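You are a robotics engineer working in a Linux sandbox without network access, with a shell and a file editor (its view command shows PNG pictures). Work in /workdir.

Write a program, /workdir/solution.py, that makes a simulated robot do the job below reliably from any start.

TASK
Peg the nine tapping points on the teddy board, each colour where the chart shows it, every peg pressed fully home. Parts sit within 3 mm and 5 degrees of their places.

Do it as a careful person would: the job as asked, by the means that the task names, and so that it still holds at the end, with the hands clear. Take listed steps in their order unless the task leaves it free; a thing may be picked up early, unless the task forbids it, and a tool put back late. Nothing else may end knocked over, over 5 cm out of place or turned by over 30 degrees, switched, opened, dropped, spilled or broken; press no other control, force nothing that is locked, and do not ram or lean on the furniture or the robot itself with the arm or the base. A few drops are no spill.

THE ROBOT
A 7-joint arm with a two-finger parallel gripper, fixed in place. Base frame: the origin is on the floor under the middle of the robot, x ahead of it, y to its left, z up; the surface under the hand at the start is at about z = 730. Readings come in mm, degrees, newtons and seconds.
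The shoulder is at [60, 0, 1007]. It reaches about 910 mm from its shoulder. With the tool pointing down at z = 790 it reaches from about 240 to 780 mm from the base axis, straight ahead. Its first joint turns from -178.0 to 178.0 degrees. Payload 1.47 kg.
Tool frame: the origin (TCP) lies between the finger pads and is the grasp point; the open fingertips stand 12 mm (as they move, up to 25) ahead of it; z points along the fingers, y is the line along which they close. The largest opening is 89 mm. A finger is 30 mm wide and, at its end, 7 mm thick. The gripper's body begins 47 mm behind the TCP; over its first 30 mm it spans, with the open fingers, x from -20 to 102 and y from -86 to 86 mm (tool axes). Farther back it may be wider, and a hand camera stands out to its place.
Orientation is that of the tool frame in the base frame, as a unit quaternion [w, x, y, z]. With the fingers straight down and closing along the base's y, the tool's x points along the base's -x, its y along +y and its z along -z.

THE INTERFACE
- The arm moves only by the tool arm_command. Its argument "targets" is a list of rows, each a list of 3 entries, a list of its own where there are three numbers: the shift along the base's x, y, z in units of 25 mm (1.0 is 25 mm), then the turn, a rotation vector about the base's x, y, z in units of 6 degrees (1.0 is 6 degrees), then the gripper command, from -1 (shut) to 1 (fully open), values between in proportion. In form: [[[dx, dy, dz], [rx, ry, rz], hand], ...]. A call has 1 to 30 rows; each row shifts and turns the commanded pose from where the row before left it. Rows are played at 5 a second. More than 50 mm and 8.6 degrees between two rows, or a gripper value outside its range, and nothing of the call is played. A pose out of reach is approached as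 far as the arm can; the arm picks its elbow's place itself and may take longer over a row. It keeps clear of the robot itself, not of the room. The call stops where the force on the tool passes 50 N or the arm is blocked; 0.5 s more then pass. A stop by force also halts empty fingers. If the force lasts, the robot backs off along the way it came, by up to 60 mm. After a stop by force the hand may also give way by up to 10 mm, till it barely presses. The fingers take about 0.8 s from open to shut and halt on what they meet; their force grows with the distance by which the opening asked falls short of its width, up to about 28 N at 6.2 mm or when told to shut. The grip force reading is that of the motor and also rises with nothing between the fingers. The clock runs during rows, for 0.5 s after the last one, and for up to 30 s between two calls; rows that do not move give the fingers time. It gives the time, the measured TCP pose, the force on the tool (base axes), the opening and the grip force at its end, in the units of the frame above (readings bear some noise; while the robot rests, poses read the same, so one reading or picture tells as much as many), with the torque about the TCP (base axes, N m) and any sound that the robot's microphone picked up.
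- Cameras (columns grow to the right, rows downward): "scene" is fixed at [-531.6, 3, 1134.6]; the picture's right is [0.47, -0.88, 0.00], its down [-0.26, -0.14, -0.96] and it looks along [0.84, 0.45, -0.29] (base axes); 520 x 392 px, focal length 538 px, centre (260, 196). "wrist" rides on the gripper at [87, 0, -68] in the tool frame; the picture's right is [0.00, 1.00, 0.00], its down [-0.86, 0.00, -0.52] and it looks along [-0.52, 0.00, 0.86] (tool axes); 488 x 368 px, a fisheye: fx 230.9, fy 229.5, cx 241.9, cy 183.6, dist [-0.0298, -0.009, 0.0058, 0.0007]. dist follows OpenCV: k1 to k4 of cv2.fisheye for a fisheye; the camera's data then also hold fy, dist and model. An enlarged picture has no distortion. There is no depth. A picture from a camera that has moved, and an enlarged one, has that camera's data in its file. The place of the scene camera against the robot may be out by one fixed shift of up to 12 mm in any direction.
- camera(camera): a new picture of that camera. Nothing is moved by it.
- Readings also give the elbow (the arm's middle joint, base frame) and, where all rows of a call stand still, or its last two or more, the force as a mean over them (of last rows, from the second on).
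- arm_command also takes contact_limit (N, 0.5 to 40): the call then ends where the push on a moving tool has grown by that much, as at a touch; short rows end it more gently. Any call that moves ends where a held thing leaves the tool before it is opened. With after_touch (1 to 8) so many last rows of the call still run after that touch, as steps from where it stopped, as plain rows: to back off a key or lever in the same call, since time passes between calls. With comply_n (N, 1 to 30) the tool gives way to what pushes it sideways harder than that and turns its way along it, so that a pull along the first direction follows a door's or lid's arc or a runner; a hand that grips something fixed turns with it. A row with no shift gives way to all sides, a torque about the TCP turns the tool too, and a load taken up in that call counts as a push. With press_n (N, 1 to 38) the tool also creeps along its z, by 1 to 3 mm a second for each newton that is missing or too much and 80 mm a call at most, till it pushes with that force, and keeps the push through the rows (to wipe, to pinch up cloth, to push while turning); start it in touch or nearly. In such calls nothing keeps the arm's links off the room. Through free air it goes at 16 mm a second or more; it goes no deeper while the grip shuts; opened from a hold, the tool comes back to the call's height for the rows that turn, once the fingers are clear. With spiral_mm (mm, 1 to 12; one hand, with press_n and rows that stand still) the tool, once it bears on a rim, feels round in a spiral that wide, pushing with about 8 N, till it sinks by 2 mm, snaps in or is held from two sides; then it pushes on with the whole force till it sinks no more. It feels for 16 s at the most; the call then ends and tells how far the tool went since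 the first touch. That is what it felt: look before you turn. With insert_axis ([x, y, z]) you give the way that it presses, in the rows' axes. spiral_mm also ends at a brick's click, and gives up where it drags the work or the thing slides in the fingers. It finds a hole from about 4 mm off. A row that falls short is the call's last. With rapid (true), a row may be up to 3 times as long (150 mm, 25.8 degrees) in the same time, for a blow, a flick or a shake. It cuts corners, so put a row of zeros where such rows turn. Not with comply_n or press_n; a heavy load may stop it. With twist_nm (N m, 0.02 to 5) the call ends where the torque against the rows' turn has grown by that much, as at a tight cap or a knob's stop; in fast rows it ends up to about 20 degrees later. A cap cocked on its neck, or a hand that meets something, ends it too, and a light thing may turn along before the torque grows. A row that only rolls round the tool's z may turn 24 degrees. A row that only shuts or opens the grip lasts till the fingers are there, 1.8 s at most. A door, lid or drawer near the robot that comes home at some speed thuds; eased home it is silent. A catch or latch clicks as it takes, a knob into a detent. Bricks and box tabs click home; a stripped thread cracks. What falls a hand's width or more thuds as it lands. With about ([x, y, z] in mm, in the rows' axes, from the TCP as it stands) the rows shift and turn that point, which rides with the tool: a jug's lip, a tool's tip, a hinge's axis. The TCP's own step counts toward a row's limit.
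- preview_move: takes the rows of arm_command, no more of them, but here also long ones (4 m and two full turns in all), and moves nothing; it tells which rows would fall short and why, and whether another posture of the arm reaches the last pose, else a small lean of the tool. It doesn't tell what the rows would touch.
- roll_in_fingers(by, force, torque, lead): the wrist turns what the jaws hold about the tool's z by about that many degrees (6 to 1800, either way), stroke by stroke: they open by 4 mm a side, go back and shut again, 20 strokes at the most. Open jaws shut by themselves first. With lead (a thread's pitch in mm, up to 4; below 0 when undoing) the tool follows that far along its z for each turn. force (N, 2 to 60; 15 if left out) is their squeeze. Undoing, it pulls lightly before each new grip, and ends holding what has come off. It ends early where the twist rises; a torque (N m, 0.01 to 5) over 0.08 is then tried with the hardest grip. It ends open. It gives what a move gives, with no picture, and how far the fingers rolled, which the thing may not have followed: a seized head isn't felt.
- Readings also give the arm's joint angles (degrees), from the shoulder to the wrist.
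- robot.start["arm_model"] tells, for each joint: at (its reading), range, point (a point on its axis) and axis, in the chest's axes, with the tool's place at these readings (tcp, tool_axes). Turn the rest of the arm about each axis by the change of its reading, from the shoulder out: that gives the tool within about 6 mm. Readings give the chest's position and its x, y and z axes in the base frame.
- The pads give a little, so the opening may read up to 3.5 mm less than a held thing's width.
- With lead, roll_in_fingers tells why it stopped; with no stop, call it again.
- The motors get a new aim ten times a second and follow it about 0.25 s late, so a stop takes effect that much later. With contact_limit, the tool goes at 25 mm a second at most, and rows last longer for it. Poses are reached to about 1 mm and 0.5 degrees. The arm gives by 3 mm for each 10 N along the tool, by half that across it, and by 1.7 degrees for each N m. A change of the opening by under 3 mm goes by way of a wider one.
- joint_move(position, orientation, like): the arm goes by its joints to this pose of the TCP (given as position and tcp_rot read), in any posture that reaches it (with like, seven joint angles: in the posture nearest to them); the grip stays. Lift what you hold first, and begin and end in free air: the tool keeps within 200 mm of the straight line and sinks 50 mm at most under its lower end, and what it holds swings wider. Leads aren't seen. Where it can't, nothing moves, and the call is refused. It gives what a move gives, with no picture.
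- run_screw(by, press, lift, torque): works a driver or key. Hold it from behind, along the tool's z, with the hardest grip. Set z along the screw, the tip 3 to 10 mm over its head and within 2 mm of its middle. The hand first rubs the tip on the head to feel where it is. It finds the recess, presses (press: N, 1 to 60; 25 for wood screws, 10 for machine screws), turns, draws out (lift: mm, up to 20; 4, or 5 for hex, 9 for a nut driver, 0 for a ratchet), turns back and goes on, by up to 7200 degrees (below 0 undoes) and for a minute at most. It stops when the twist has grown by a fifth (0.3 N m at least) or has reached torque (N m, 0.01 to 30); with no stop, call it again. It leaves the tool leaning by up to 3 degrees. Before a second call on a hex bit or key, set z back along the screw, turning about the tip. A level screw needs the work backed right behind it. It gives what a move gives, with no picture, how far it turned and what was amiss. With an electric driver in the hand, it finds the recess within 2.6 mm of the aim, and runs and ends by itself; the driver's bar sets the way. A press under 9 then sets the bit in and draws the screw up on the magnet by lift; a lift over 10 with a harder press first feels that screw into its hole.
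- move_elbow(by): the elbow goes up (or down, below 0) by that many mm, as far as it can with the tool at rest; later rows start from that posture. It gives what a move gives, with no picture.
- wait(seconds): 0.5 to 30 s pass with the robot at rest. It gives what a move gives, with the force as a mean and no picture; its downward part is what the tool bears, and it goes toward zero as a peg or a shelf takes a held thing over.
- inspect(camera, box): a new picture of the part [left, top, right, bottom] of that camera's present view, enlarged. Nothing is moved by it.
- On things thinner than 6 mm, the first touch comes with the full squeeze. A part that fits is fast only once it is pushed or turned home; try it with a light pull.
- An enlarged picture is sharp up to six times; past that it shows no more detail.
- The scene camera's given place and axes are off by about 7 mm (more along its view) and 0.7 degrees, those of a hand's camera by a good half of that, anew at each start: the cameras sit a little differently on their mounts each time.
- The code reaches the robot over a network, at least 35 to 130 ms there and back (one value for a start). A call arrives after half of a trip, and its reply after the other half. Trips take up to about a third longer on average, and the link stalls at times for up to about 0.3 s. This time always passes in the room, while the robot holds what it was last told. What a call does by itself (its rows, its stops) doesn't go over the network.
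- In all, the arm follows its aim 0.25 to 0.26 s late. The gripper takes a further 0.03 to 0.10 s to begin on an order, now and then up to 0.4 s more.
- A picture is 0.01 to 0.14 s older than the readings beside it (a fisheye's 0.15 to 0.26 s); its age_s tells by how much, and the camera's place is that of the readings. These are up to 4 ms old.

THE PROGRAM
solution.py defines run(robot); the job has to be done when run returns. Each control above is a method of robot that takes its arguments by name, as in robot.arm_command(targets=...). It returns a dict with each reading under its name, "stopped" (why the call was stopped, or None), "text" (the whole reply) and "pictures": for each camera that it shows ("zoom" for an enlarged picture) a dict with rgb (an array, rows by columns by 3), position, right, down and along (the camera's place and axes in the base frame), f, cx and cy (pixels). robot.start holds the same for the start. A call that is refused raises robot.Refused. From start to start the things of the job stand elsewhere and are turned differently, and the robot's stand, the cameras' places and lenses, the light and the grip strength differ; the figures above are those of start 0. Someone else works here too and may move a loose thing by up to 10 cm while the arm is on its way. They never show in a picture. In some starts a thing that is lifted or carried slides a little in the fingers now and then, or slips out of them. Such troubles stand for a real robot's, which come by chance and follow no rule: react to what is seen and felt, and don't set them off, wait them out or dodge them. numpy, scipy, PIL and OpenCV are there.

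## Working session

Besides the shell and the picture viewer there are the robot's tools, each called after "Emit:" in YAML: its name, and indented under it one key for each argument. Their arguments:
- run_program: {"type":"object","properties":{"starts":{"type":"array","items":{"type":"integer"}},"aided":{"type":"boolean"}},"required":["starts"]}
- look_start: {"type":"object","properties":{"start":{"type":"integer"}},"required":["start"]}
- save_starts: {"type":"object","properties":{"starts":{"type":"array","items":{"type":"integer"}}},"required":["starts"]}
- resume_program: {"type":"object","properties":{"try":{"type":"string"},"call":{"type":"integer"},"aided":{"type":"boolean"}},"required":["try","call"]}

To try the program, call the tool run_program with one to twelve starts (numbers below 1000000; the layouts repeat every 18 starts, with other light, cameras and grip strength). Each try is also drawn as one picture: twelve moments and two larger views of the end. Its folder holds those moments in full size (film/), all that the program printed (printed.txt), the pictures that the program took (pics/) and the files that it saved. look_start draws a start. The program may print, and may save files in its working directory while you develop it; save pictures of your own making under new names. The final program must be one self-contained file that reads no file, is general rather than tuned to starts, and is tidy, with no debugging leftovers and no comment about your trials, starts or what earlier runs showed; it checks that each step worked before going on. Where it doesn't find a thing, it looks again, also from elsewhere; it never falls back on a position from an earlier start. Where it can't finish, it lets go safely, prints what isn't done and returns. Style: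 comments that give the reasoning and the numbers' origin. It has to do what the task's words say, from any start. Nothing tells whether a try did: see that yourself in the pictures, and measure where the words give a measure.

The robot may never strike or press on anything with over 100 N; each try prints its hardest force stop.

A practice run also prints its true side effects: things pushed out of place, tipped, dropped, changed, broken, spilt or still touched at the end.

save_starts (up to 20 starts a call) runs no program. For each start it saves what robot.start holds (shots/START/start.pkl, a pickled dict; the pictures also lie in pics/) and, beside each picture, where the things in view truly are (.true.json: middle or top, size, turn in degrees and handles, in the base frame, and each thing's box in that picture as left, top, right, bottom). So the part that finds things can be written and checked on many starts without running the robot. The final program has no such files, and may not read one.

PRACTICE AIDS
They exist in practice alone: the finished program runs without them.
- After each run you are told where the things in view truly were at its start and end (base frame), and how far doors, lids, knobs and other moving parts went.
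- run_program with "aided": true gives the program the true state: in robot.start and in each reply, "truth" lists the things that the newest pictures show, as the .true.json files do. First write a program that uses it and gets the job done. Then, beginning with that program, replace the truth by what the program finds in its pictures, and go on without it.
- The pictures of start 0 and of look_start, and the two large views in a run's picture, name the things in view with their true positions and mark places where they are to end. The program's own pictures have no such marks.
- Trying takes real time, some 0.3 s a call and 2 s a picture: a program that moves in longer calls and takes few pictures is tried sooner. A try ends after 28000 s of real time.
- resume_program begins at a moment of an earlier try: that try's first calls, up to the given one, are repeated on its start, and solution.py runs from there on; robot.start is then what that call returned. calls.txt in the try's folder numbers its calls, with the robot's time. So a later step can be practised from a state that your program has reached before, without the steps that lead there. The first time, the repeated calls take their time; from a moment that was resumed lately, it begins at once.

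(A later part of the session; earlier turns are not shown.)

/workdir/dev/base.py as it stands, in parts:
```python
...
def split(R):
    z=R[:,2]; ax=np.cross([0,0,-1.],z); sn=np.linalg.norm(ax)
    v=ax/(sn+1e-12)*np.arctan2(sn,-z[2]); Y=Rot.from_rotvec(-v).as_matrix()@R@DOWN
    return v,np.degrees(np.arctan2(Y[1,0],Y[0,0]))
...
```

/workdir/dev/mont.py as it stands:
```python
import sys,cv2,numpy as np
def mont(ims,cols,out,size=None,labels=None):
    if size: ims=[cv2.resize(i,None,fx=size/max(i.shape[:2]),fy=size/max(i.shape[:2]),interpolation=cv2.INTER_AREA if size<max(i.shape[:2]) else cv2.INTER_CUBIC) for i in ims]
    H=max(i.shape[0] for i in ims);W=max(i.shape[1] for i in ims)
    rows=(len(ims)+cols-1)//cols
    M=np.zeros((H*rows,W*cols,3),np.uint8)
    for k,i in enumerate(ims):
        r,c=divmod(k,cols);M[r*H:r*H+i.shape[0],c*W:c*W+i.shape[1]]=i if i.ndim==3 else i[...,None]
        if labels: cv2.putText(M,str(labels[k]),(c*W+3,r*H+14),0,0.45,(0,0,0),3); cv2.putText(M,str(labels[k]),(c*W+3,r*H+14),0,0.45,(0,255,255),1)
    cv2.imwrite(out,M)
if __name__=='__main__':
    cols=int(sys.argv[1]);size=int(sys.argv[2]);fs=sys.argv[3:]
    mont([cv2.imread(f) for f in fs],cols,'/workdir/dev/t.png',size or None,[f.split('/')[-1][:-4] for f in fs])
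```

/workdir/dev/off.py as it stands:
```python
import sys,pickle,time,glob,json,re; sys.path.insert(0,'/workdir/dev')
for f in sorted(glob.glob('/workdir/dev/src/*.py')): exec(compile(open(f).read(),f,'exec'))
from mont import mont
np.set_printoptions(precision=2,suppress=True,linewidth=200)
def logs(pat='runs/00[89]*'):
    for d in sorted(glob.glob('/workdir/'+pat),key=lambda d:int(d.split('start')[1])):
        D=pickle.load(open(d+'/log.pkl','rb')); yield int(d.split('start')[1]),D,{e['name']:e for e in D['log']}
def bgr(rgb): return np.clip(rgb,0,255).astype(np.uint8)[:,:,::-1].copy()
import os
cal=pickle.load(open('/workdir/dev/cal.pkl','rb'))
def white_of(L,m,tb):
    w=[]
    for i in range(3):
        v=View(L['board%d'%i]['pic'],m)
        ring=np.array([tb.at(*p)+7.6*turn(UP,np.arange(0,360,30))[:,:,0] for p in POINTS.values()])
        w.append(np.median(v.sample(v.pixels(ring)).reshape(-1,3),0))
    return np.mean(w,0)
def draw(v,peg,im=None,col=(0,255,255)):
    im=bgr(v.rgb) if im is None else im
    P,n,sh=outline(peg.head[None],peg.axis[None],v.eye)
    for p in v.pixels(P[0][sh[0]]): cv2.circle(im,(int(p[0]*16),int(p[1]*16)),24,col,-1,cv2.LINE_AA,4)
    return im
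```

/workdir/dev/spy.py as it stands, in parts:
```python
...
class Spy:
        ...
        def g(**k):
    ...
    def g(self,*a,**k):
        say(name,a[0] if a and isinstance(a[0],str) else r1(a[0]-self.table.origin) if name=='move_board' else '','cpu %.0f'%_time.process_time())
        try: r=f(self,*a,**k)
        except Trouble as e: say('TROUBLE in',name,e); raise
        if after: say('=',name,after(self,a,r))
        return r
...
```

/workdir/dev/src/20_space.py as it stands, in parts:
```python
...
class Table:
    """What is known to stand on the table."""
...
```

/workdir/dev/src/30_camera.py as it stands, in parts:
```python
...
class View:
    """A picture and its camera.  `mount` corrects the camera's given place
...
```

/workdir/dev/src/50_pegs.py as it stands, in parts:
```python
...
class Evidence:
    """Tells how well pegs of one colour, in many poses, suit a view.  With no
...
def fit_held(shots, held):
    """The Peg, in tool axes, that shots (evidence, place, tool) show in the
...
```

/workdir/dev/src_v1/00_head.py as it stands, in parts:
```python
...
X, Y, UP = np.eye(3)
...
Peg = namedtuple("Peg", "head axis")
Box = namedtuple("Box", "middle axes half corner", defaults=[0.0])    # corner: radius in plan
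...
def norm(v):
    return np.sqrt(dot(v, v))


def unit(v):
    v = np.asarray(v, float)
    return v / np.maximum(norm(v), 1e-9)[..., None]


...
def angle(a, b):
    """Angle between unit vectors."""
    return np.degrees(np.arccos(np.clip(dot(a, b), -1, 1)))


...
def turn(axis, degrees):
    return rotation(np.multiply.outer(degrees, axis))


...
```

```bash
cd /workdir; sec(){ awk -v c="$2" '/^peg_in/{p=($2==c)} /^check_board/{p=0} p' runs/$1/log.txt; }; echo black4; sec 011_start4 black | sed -n '/^insert/,$p' | grep -v inspect | cut -c1-170; echo red3; sec 011_start3 red | sed -n '/^insert/,$p' | grep -v inspect | cut -c1-170; for r in 4 9 3 0; do echo == $r; grep -E 'snap' runs/011_start$r/log.txt | cut -c1-130; done
```

```text
black4
insert black cpu 34
hover black cpu 34
   #270 t422 24 [-265.9, -211.9, 0.2]  -> [385.4, 205.7, 834.0] F [-0.17, 0.17, 0.35] gap 17.7  
   #272 t424 5 [0.0, 0.0, -19.0] {'contact_limit': 3} -> [385.0, 205.8, 814.4] F [0.6, 0.4, -0.7] gap 17.7  
  ~ fit_held ([0.2, 0.0, 19.6], -8.1, [-0.7, -0.1, 0.3], 1.0)
= hover ('black', [-0.5, -0.1, 19.8], -7.1, 'err [0.2, 1.1, -0.3] tilt 0.3/1')
enter  cpu 34
   #274 t425 2 [-0.0, -0.4, -8.7] {'contact_limit': 4} -> [384.3, 205.2, 805.8] F [-0.6, 0.2, -0.2] gap 17.7  
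   #275 t427 8 [0.0, 0.0, -10.0] {'contact_limit': 4} -> [384.5, 205.1, 797.2] F [2.1, 2.2, 3.2] gap 17.7  
= enter (np.True_, [0.2, -0.1, 0.0], -4.5)
press black cpu 34
   #276 t429 4 [0.6, 0.7, 0.0]  -> [385.0, 205.3, 794.9] F [-0.62, -0.89, 1.54] gap 17.7  
   #277 t431 6 [0.0, 0.0, 0.0] {'press_n': 5} -> [384.8, 205.3, 793.0] F [-1.87, -1.35, 3.59] gap 17.7  
   #278 t432 4 [-0.6, -0.4, 0.0]  -> [384.8, 205.3, 793.0] F [-2.3, -1.61, 4.58] gap 17.7  
   #279 t433 4 [-0.7, -0.5, 0.0]  -> [384.7, 205.2, 792.9] F [-0.69, -0.32, 4.38] gap 17.7  
   #280 t435 6 [0.0, 0.0, 0.0] {'press_n': 10} -> [384.8, 205.4, 788.5] F [-1.55, -0.59, 6.27] gap 17.7  heard: snap
let_go black cpu 34
   #281 t436 2 [0.0, 0.0, 2.5]  -> [384.7, 205.4, 788.4] F [2.0, 0.7, -0.2] gap 17.7  
   #282 t438 3 [0.0, 0.0, 0.0]  -> [384.0, 204.9, 788.4] F [0.21, 0.39, -0.18] gap 24.7  
   #283 t439 5 [-0.0, -0.0, 18.0]  -> [383.5, 204.8, 806.1] F [0.6, -0.3, -0.6] gap 24.7  
   #284 t440 2 [0.0, 0.0, 17.9]  -> [383.3, 204.3, 824.8] F [-0.4, -0.3, -0.1] gap 24.7  
  ~ plan ('blue', 0.0, True)
red3
insert red cpu 30
hover red cpu 30
   #67 t125 10 [-330.0, 3.0, 0.2]  -> [164.4, 410.4, 833.7] F [-0.31, -0.22, -0.03] gap 17.7  
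   #69 t126 5 [0.0, 0.0, -19.0] {'contact_limit': 3} -> [162.8, 412.1, 813.4] F [-0.1, -0.2, 0.3] gap 17.7  
  ~ fit_held ([-0.4, -0.0, 18.9], 0.1, [-0.1, -0.4, -0.1], 0.3)
= hover ('red', [-0.5, -0.4, 18.8], 0.4, 'err [0.4, 0.7, -0.4] tilt 0.2/0')
enter  cpu 30
   #71 t128 2 [1.0, -0.7, -8.6] {'contact_limit': 4} -> [163.6, 410.2, 805.0] F [0.1, -0.8, 0.2] gap 17.7  
   #72 t129 2 [0.1, 0.7, -0.1]  -> [164.1, 411.5, 804.1] F [0.4, -0.6, 0.5] gap 17.7  
   #73 t131 8 [0.0, 0.0, -10.0] {'contact_limit': 4} -> [163.3, 411.3, 798.4] F [-0.9, -0.1, -0.5] gap 17.7 stopped in row 7: the force on the tool changed by as much as 
   #74 t142 6 [0.0, 0.0, 0.0] {'press_n': 5, 'spiral_mm': 5} -> [163.1, 411.3, 787.6] F [-0.69, -0.16, 4.17] gap 17.7 stopped in row 6: it sank and bears again, or is hel
= enter (np.True_, [0.5, 0.0, 0.0], -13.2)
press red cpu 30
let_go red cpu 30
   #75 t143 2 [0.0, 0.0, 1.7]  -> [163.2, 411.2, 787.6] F [0.2, 1.7, -5.6] gap 17.7  
   #76 t145 3 [0.0, 0.0, 0.0]  -> [163.2, 411.3, 787.5] F [-0.13, -0.31, 0.25] gap 24.9  
   #77 t146 5 [-0.2, 0.0, 18.0]  -> [162.8, 411.0, 807.6] F [0.1, -0.5, -0.6] gap 24.9  
   #78 t147 2 [0.0, 0.0, 16.4]  -> [163.3, 411.3, 824.5] F [0.6, -0.7, -0.4] gap 24.9  
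  ~ plan ('orange', 0.1, True)
== 4
   #55 t104 6 [0.0, 0.0, 0.0] {'press_n': 10} -> [411.3, 340.4, 787.2] F [-1.62, -1.35, 6.25] gap 17.5  heard: snap
   #79 t138 6 [0.0, 0.0, 0.0] {'press_n': 10} -> [572.4, 251.7, 787.2] F [-2.86, -1.22, 6.29] gap 18.0  heard: snap
   #109 t187 6 [0.0, 0.0, 0.0] {'press_n': 10} -> [543.7, 276.0, 786.1] F [-1.34, -1.23, 7.13] gap 17.4  heard: snap
   #138 t227 6 [0.0, 0.0, 0.0] {'press_n': 10} -> [522.1, 193.2, 787.6] F [-1.54, 0.23, 6.17] gap 17.8  heard: snap
   #200 t319 6 [0.0, 0.0, 0.0] {'press_n': 10} -> [484.9, 250.1, 785.9] F [-2.43, -1.34, 7.1] gap 17.8  heard: snap
   #226 t357 6 [0.0, 0.0, 0.0] {'press_n': 10} -> [452.1, 251.6, 786.2] F [-1.82, -1.0, 6.26] gap 17.5  heard: snap
   #252 t392 6 [0.0, 0.0, 0.0] {'press_n': 10} -> [420.1, 283.1, 787.2] F [-2.09, -0.7, 6.43] gap 17.9  heard: snap
   #280 t435 6 [0.0, 0.0, 0.0] {'press_n': 10} -> [384.8, 205.4, 788.5] F [-1.55, -0.59, 6.27] gap 17.7  heard: snap
   #299 t461 6 [0.0, 0.0, 0.0] {'press_n': 10} -> [498.4, 287.6, 786.8] F [-2.19, -1.73, 6.68] gap 17.6  heard: snap
== 9
   #107 t182 6 [0.0, 0.0, 0.0] {'press_n': 10} -> [350.1, 572.1, 786.3] F [-0.67, -2.89, 6.66] gap 18.0  heard: snap
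   #130 t217 6 [0.0, 0.0, 0.0] {'press_n': 10} -> [325.2, 543.1, 783.5] F [-1.48, -2.58, 6.04] gap 18.0  heard: snap
   #153 t250 6 [0.0, 0.0, 0.0] {'press_n': 10} -> [407.5, 522.0, 786.9] F [-1.46, -1.97, 6.25] gap 17.8  heard: snap
   #179 t290 6 [0.0, 0.0, 0.0] {'press_n': 11} -> [315.9, 499.2, 784.0] F [-1.84, -3.45, 9.41] gap 17.7  heard: snap
   #211 t335 6 [0.0, 0.0, 0.0] {'press_n': 10} -> [351.0, 484.9, 787.4] F [-1.42, -1.72, 6.48] gap 17.7  heard: snap
   #235 t369 6 [0.0, 0.0, 0.0] {'press_n': 10} -> [348.9, 446.7, 787.0] F [-1.0, -2.16, 6.36] gap 17.5  heard: snap
   #258 t406 6 [0.0, 0.0, 0.0] {'press_n': 10} -> [318.8, 420.7, 787.1] F [-1.02, -2.26, 6.23] gap 17.6  heard: snap
   #285 t446 6 [0.0, 0.0, 0.0] {'press_n': 10} -> [397.1, 386.1, 787.7] F [-0.68, -0.73, 6.1] gap 17.6  heard: snap
   #302 t469 6 [0.0, 0.0, 0.0] {'press_n': 10} -> [263.4, 410.0, 786.9] F [-0.48, -1.77, 6.8] gap 17.8  heard: snap
== 3
   #74 t142 6 [0.0, 0.0, 0.0] {'press_n': 5, 'spiral_mm': 5} -> [163.1, 411.3, 787.6] F [-0.69, -0.16, 4.17] gap 17.7 stopped in r
   #108 t199 6 [0.0, 0.0, 0.0] {'press_n': 10} -> [246.9, 574.4, 786.8] F [-1.27, -3.34, 8.12] gap 17.8  heard: snap
   #132 t232 6 [0.0, 0.0, 0.0] {'press_n': 10} -> [306.4, 523.0, 786.8] F [-1.42, -1.87, 6.37] gap 18.0  heard: snap
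   #157 t268 6 [0.0, 0.0, 0.0] {'press_n': 10} -> [217.8, 499.0, 787.3] F [-1.26, -1.83, 6.22] gap 17.8  heard: snap
   #213 t345 6 [0.0, 0.0, 0.0] {'press_n': 10} -> [249.9, 449.7, 788.4] F [-0.24, -2.3, 6.52] gap 17.8  heard: snap
   #273 t435 6 [0.0, 0.0, 0.0] {'press_n': 10} -> [219.0, 420.3, 787.2] F [-1.42, 0.02, 6.56] gap 18.2  heard: snap
   #303 t479 6 [0.0, 0.0, 0.0] {'press_n': 10} -> [297.2, 386.2, 786.2] F [-0.89, -1.54, 6.08] gap 18.0  heard: snap
   #361 t557 6 [0.0, 0.0, 0.0] {'press_n': 10} -> [250.5, 484.7, 787.9] F [-0.2, -2.03, 6.32] gap 17.9  heard: snap
   #409 t625 6 [0.0, 0.0, 0.0] {'press_n': 10} -> [226.0, 543.4, 787.1] F [-1.58, -2.94, 6.23] gap 17.7  heard: snap
== 0
   #71 t144 6 [0.0, 0.0, 0.0] {'press_n': 10} -> [251.9, 623.0, 786.3] F [-0.79, -2.23, 6.39] gap 17.4  heard: snap
   #96 t179 6 [0.0, 0.0, 0.0] {'press_n': 10} -> [225.9, 593.1, 786.9] F [-0.99, -2.67, 6.4] gap 18.2  heard: snap
   #122 t220 6 [0.0, 0.0, 0.0] {'press_n': 10} -> [307.5, 571.2, 786.5] F [-1.89, -3.38, 8.18] gap 17.7  heard: snap
   #148 t256 6 [0.0, 0.0, 0.0] {'press_n': 10} -> [216.6, 548.9, 786.7] F [-0.85, -2.24, 6.13] gap 17.5  heard: snap
   #175 t300 6 [0.0, 0.0, 0.0] {'press_n': 10} -> [244.9, 534.4, 787.8] F [-1.31, -0.87, 6.79] gap 17.8  heard: snap
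   #203 t340 6 [0.0, 0.0, 0.0] {'press_n': 10} -> [247.5, 493.8, 786.5] F [-1.85, -1.28, 6.66] gap 17.8  heard: snap
   #230 t376 6 [0.0, 0.0, 0.0] {'press_n': 10} -> [216.8, 469.6, 784.9] F [-0.64, -2.1, 6.2] gap 17.9  heard: snap
   #254 t412 6 [0.0, 0.0, 0.0] {'press_n': 10} -> [294.4, 435.6, 787.3] F [-1.04, -2.14, 6.42] gap 17.6  heard: snap
   #338 t534 6 [0.0, 0.0, 0.0] {'press_n': 10} -> [163.2, 459.2, 786.7] F [0.41, -2.25, 6.87] gap 17.8  heard: snap
```

```bash
cd /workdir; for r in 4 9 3 0; do echo == $r; grep -E '^(= hover|  ~ fit_held|= enter|TROUBLE|move_board|track)' runs/011_start$r/log.txt | sed -E 's/  ~ fit_held //; s/= hover \(//; s/= enter//' | awk '{printf "%s%s", (/^\(\[/?"\n":" |"), $0}' | cut -c1-220; echo; done
```

```text
== 4

([0.1, 0.0, 19.6], 7.6, [-0.9, -0.7, -0.2], 0.3) |'red', [-0.8, -0.7, 19.4], 7.9, 'err [-0.6, 0.5, -0.0] tilt 0.2/1') | (np.True_, [-0.5, -0.4, 0.0], -4.5)
([-0.4, 0.0, 19.3], -0.1, [-0.6, -0.5, 0.8], 0.6) |'orange', [-1.0, -0.5, 20.1], 0.5, 'err [-0.5, 0.9, -0.3] tilt 0.8/0') | (np.True_, [-0.5, 0.1, 0.0], -5.2)
([-0.2, 0.0, 18.9], 0.0, [-0.1, -0.8, 0.0], 0.6) |'yellow', [-0.2, -0.8, 19.0], 0.6, 'err [-1.4, 0.3, -1.2] tilt 0.5/0') | (np.True_, [0.1, 0.2, 0.0], -11.4)
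([-0.1, -0.0, 19.0], 0.5, [0.1, -0.6, 0.6], 0.5) |'green', [0.0, -0.6, 19.5], -0.1, 'err [0.2, 0.6, 0.4] tilt 0.4/1') | (np.True_, [-0.1, 0.1, 0.0], -4.5)
([-0.2, 0.0, 20.5], -15.5, [-2.0, -0.2, 0.9], 12.8) |'blue', [-2.2, -0.2, 21.4], -2.6, 'err [0.2, 0.9, -1.7] tilt 12.2/1')
([-2.2, -0.2, 21.4], -2.6, [-0.9, 0.2, 1.0], 0.0) |'blue', [-3.1, -0.1, 22.4], -2.6, 'err [0.3, -0.9, -3.3] tilt 0.1/13') | (np.True_, [-0.3, -0.0, 0.0], -5.2)
([0.4, 0.0, 18.1], 0.3, [-0.4, -0.0, 0.3], 0.2) |'purple', [0.0, -0.0, 18.5], 0.1, 'err [0.2, 1.0, -0.6] tilt 0.1/1') | (np.True_, [-0.3, -0.1, 0.0], -11.0)
([-0.2, 0.0, 18.4], 8.0, [-0.8, -0.7, 0.6], 0.0) |'pink', [-1.0, -0.7, 19.0], 8.0, 'err [-0.1, 0.0, -0.3] tilt 0.4/0') | (np.True_, [0.0, -0.4, 0.0], -4.8)
([-0.1, -0.0, 19.2], 0.2, [0.1, -0.7, -0.4], 1.6) |'white', [-0.1, -0.7, 18.8], -1.4, 'err [0.3, 0.2, -0.1] tilt 1.0/1') | (np.True_, [-0.1, -0.3, 0.0], -4.8)
([0.2, 0.0, 19.6], -8.1, [-0.7, -0.1, 0.3], 1.0) |'black', [-0.5, -0.1, 19.8], -7.1, 'err [0.2, 1.1, -0.3] tilt 0.3/1') | (np.True_, [0.2, -0.1, 0.0], -4.5)

== 9

([-5.5, -0.0, 19.0], -14.4, [1.3, -0.6, -0.3], 13.4) |'red', [-4.2, -0.6, 18.6], -1.0, 'err [-1.7, 0.9, 0.5] tilt 14.3/1')
([-4.2, -0.6, 18.6], -1.0, [-2.1, -0.0, 1.4], 2.5) |'red', [-6.2, -0.7, 20.0], -3.5, 'err [-0.4, -1.1, -1.8] tilt 2.6/14') | (np.True_, [-0.4, -0.2, 0.0], -9.3)
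([-0.4, -0.0, 18.6], -0.3, [0.3, -0.6, -0.1], 0.1) |'orange', [-0.1, -0.6, 18.5], -0.2, 'err [-0.2, -0.5, -0.5] tilt 0.1/0') | (np.True_, [-0.5, 0.1, 0.0], -5.1)
([0.1, -0.0, 17.4], 0.1, [-0.0, 0.2, -0.2], 0.5) |'yellow', [0.1, 0.2, 17.2], 0.6, 'err [-0.1, 0.1, 0.1] tilt 0.4/0') | (np.True_, [0.5, 0.5, 0.0], -5.1)
([-0.2, -0.0, 19.1], 0.9, [-0.4, -0.0, 0.2], 0.3) |'green', [-0.6, -0.0, 19.3], 0.6, 'err [-0.4, 0.2, -1.0] tilt 0.8/0') | (np.True_, [0.1, 0.1, 0.0], -4.8)
([0.2, -0.0, 19.7], 7.8, [-0.1, 0.5, -0.2], 0.1) |'blue', [0.1, 0.5, 19.5], 7.7, 'err [-0.7, -0.5, -0.1] tilt 0.2/1') | (np.True_, [0.4, -0.4, 0.0], -5.9)
([-0.1, -0.0, 19.6], -0.0, [-0.2, 0.2, -0.1], 0.7) |'purple', [-0.4, 0.2, 19.5], 0.6, 'err [-0.4, -0.1, -0.3] tilt 0.9/0') |track_board  cpu 36
([-0.4, 0.2, 19.5], 0.6, [-0.3, -0.1, 0.2], 0.1) |'purple', [-0.7, 0.1, 19.7], 0.5, 'err [-0.8, -0.0, -0.8] tilt 0.3/0') | (np.True_, [0.0, 0.0, 0.0], -5.3)
([0.2, -0.0, 19.2], -7.5, [0.1, -0.1, -0.0], 0.1) |'pink', [0.2, -0.1, 19.2], -7.6, 'err [0.1, -0.1, -0.1] tilt 0.2/0') | (np.True_, [0.2, 0.3, 0.0], -5.0)
([0.1, 0.0, 19.3], 8.0, [0.0, 0.2, -0.7], 1.6) |'white', [0.1, 0.2, 18.6], 6.3, 'err [-0.2, -0.8, -0.0] tilt 1.4/1') | (np.True_, [-0.3, 0.1, 0.0], -5.1)
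([-0.1, -0.0, 19.1], -0.3, [0.0, 0.3, 0.0], 0.2) |'black', [-0.0, 0.3, 19.1], -0.1, 'err [-0.4, 0.1, -0.1] tilt 0.4/0') | (np.True_, [0.1, 0.0, 0.0], -4.3)

== 3

([-0.4, -0.0, 18.9], 0.1, [-0.1, -0.4, -0.1], 0.3) |'red', [-0.5, -0.4, 18.8], 0.4, 'err [0.4, 0.7, -0.4] tilt 0.2/0') | (np.True_, [0.5, 0.0, 0.0], -13.2)
([-0.4, 0.0, 19.0], 7.6, [-0.4, 0.6, 0.5], 1.0) |'orange', [-0.9, 0.6, 19.5], 8.6, 'err [0.8, 0.8, -0.1] tilt 1.1/1') | (np.True_, [-0.1, -0.2, 0.0], -11.7)
([-0.3, -0.0, 19.4], 0.1, [-0.3, 0.3, -0.2], 0.6) |'green', [-0.6, 0.3, 19.2], 0.6, 'err [0.1, 0.7, -0.3] tilt 0.8/0') | (np.True_, [0.0, -0.3, 0.0], -5.2)
([0.1, 0.0, 20.2], 13.7, [-0.2, -0.9, -0.4], 0.2) |'blue', [-0.1, -0.9, 19.8], 13.5, 'err [-0.7, 0.5, 0.8] tilt 1.5/2') | (np.True_, [-0.3, -0.1, 0.0], -4.5)
([-5.6, 0.0, 19.8], -22.6, [-2.5, 0.6, 3.1], 31.2) |'purple', [-8.1, 0.6, 23.0], 8.6, 'err [-1.5, 3.3, -2.1] tilt 30.9/0')
([-8.1, 0.6, 23.0], 8.6, [-0.2, 1.2, -20.0], 15.5) |'purple', [-8.4, 1.8, 3.0], 24.1, 'err [-5.0, 4.5, 16.7] tilt 15.5/31') |TROUBLE in insert the peg has slid too far in the fingers |TROUBLE in peg_in the peg has slid t
([0.2, -0.0, 19.7], -0.3, [-0.6, 0.1, -0.0], 0.2) |'pink', [-0.4, 0.1, 19.7], -0.5, 'err [0.2, 0.5, -0.2] tilt 0.3/0') | (np.True_, [0.4, -0.1, 0.0], -4.4)
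([0.0, -0.0, 18.5], 7.7, [0.3, -0.7, -0.0], 0.8) |'white', [0.3, -0.7, 18.4], 6.8, 'err [0.5, 1.2, 0.6] tilt 0.6/0') | (np.True_, [0.3, -0.6, 0.0], -4.7)
([0.2, -0.0, 18.4], 0.1, [-0.4, -0.5, -0.0], 0.0) |'black', [-0.2, -0.5, 18.4], 0.1, 'err [0.3, 0.4, -0.0] tilt 0.4/0') | (np.True_, [-0.1, -0.4, 0.0], -4.5)
([-8.9, -0.0, 20.7], 52.3, [-1.3, -0.5, 1.5], 5.6) |'purple', [-10.2, -0.5, 22.2], 46.7, 'err [-3.1, 0.5, 0.5] tilt 5.9/0')
([0.3, -0.0, 19.4], 6.0, [-0.5, -0.2, 0.9], 0.2) |'purple', [-0.2, -0.2, 20.3], 6.3, 'err [-0.6, 1.1, -0.8] tilt 6.2/6') |track_board  cpu 47
([-0.2, -0.2, 20.3], 6.3, [0.2, -0.0, -0.1], 1.0) |'purple', [-0.0, -0.2, 20.2], 5.3, 'err [-0.4, 1.0, -0.4] tilt 1.1/1') | (np.True_, [0.0, 0.0, 0.0], -4.7)
([9.1, 0.0, 21.3], -52.4, [-0.2, -1.1, -0.9], 0.1) |'yellow', [8.9, -1.1, 20.4], -52.6, 'err [-0.6, 1.4, 0.2] tilt 0.1/0')
([-0.6, 0.0, 19.1], 0.3, [-0.3, -0.8, 0.4], 0.1) |'yellow', [-0.8, -0.8, 19.5], 0.4, 'err [-0.9, 0.6, 0.3] tilt 0.4/0') | (np.True_, [0.1, -0.2, 0.0], -5.4)

== 0

([0.3, 0.0, 19.1], 8.1, [-0.4, 0.9, 0.0], 0.8) |'orange', [-0.1, 0.9, 19.2], 7.2, 'err [-0.6, -1.5, -0.6] tilt 0.4/0') | (np.True_, [0.4, 0.4, 0.0], -4.3)
([-0.3, 0.0, 19.6], 0.1, [-0.5, 1.0, -0.4], 0.4) |'yellow', [-0.8, 1.0, 19.2], 0.5, 'err [0.0, -0.8, -0.7] tilt 0.5/0') | (np.True_, [0.7, 0.1, 0.0], -5.4)
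([0.0, 0.0, 18.5], 0.4, [-0.4, 1.4, 0.7], 0.2) |'green', [-0.4, 1.4, 19.2], 0.6, 'err [-0.8, -1.4, -0.7] tilt 0.8/0') | (np.True_, [0.2, -0.1, 0.0], -11.8)
([-0.6, -0.0, 19.1], 7.6, [-0.3, 1.3, 0.3], 1.0) |'blue', [-0.9, 1.3, 19.3], 8.6, 'err [-0.8, -1.6, -1.1] tilt 0.8/0') | (np.True_, [0.3, -0.5, 0.0], -5.4)
([-0.6, 0.0, 20.8], 14.5, [0.5, -0.5, -0.0], 0.7) |'purple', [-0.1, -0.5, 20.8], 13.8, 'err [-0.2, -0.7, -0.1] tilt 1.5/1') | (np.True_, [-0.3, 0.3, 0.0], -4.8)
([3.2, 0.0, 19.1], -7.8, [-0.9, 0.6, 0.5], 0.9) |'pink', [2.3, 0.6, 19.7], -6.9, 'err [0.3, -1.2, -0.6] tilt 0.4/1') | (np.True_, [0.9, -0.1, 0.0], -5.2)
([-0.5, -0.0, 17.7], 0.4, [0.1, 0.7, -0.8], 0.6) |'white', [-0.4, 0.7, 16.9], -0.3, 'err [0.0, -0.5, 0.3] tilt 0.1/0') | (np.True_, [0.2, 0.4, 0.0], -4.6)
([0.2, 0.0, 18.8], -7.6, [0.0, 1.5, 1.4], 1.1) |'black', [0.2, 1.5, 20.2], -6.5, 'err [-0.1, -0.9, -0.4] tilt 0.9/0') | (np.True_, [0.2, -0.5, 0.0], -4.8) |TROUBLE in grasp the peg is no longer where it was |TROUBLE in p
([-2.9, 0.0, 23.7], -97.2, [0.4, 1.6, 1.0], 1.0) |'red', [-2.5, 1.6, 24.7], -98.2, 'err [-1.1, -0.5, -1.2] tilt 90.7/90')
([-9.1, 0.0, 22.2], 29.8, [0.4, -0.4, 1.8], 0.5) |'red', [-8.7, -0.4, 24.1], 29.3, 'err [0.0, -1.0, -0.6] tilt 0.7/1') | (np.True_, [0.0, 0.0, 0.0], -4.9)
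```

```bash
cd /workdir; cat > dev/held.py <<'E'
exec(open('/workdir/dev/off.py').read())
def quat(q): w,x,y,z=q; return Rotation.from_quat([x,y,z,w]).as_matrix()
def axes_of(p): return np.stack([unit(p[k]) for k in ('right','down','along')],1)
def load(d):
    D=pickle.load(open(d+'/log.pkl','rb'))
    for p in D['pics']: p['pic']['rgb']=cv2.imdecode(p['pic']['rgb'],1)
    w=D['start']['pictures']['wrist']; R0=quat(D['start']['tcp_rot']); K=axes_of(w).T@R0; off=(np.array(w['position'])-D['start']['position'])@R0
    for p in D['pics']:
        p['tool']=axes_of(p['pic'])@K; p['place']=np.array(p['pic']['position'])-p['tool']@off
        p['T']={t['name']:t for t in p['reading'].get('truth',[])}
    D['L']=open(d+'/log.txt').read().split('\n'); D['P']={p['n']:p for p in D['pics']}
    return D
def table_of(D):
    t=D['table']; tb=Table(t['origin'],t['yaw']); tb.white=D['white']; tb.chart=t['chart'] and Box(*t['chart']); tb.clutter=[Box(*c) for c in t['clutter']]; return tb
def held_cases(pat):
    out=[]
    for d in sorted(glob.glob('/workdir/'+pat)):
        if not os.path.exists(d+'/log.pkl'): continue
        D=load(d); L=D['L']; g=None; tb=table_of(D)
        for i,l in enumerate(L):
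            if l.startswith('= grasp'): g=eval(l[8:]); first=True
            if '~ fit_held' in l:
                ns=[int(re.match(r'   #(\d+)',x)[1]) for x in L[i-5:i] if 'inspect' in x][-2:]; ps=[D['P'][n] for n in ns]
                if abs(g[1][1])>3: continue
                prior=Peg(np.array(g[1]),turn(Y,g[2])[:,2]); p=ps[-1]
                T=p['T'].get(g[0]+' peg')
                if T is None: continue
                c=(np.array(T['centre'])-p['place'])@p['tool']-(prior.head+7*prior.axis)
                out.append(dict(d=d.split('/')[-1],n=ns[0],shots=[(q['pic'],D['mount'],q['place'],q['tool']) for q in ps],colour=g[0],prior=tuple(prior),white=D['white'],origin=tb.origin,yaw=tb.yaw,off=c,dt=angle(p['tool']@prior.axis,-UP)-T['tilt'],first=first)); first=False
    return out
def held_set():
    C=pickle.load(open('/workdir/dev/held.pkl','rb'))
    for c in C:
        tb=c['tb']=Table(c['origin'],c['yaw']); tb.white=c['white']; c['prior']=Peg(*c['prior']); c['views']=[View(s[0],s[1]) for s in c['shots']]
    return C
if __name__=='__main__':
    C=held_cases(sys.argv[1])
    for c in C:
        if norm(c['off'])>2.3 or abs(c['dt'])>2.5: print(c['d'],c['n'],c['colour'],c['off'].round(1),round(c['dt'],1),c['first'])
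    print(len(C)); pickle.dump(C,open('/workdir/dev/held.pkl','wb'))
E
export OMP_NUM_THREADS=1; python3 dev/held.py 'runs/011*'; cat > dev/t19.py <<'E'
exec(open('/workdir/dev/held.py').read().split("if __name__")[0])
C=held_set(); ims=[];lab=[]
for c in C:
    if c['first'] and ((c['d'][-1],c['colour']) in (('4','blue'),('9','red'),('9','purple'),('3','purple'))):
        h=fit_held([(Evidence(v,None,c['tb']),s[2],s[3]) for v,s in zip(c['views'],c['shots'])],c['prior'])
        for v,s in zip(c['views'],c['shots']):
            im=draw(v,Peg(s[2]+s[3]@h.head,s[3]@h.axis)); ims.append(im); lab.append('%s %d'%(c['d'],c['n']))
mont(ims,4,'/workdir/dev/t.png',470,labels=lab)
E
python3 dev/t19.py; grep -B12 -A3 'fell short' runs/011_start3/log.txt | head -5; grep -n -A14 '^survey' runs/011_start3/log.txt | tail -16 | cut -c1-200
```

```text
011_start0 63 orange [ 2.  -1.3 -0.5] 0.6 True
011_start0 114 green [ 1.7 -1.6  0.2] 0.7 True
011_start0 141 blue [ 1.6 -2.  -0.7] 0.0 True
011_start0 194 pink [ 2.1 -1.2  0.5] -0.3 True
011_start0 248 black [ 1.4 -1.5  1.6] 0.2 True
45
391-  ~ possible_pegs ('white', [])
392:survey  cpu 38
393-   #226 t364 8 [112.0, 54.7, 30.4]  -> [79.1, 379.8, 980.4] F [0.33, 0.03, 0.24] gap 24.7  
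394-   #227 inspect
395-   #228 t369 20 [17.7, -55.6, -3.4]  -> [98.3, 323.2, 975.0] F [-0.13, -0.28, -0.14] gap 24.7  
396-   #229 inspect
397-   #230 t371 7 [-1.4, 221.0, 2.0]  -> [96.5, 543.6, 978.2] F [0.44, 1.14, -0.11] gap 24.7  
398-   #231 inspect
399-   #232 t376 21 [-56.5, 40.5, -3.0]  -> [38.6, 584.3, 973.1] F [0.0, -0.23, -0.11] gap 24.7  
400-   #233 inspect
401-   #234 t378 9 [101.9, 23.4, -31.0]  -> [141.0, 608.7, 942.5] F [0.12, 0.38, -0.06] gap 24.7  
402-   #235 inspect
403-   #236 t381 11 [95.8, -97.2, -0.4]  -> [236.7, 511.6, 943.4] F [-0.03, -0.28, 0.24] gap 24.7  
404-   #237 inspect
405-   #238 t383 7 [185.8, -62.8, -1.6]  -> [422.3, 447.2, 940.8] F [0.71, -0.22, 0.06] gap 24.7  
406-   #239 inspect
```

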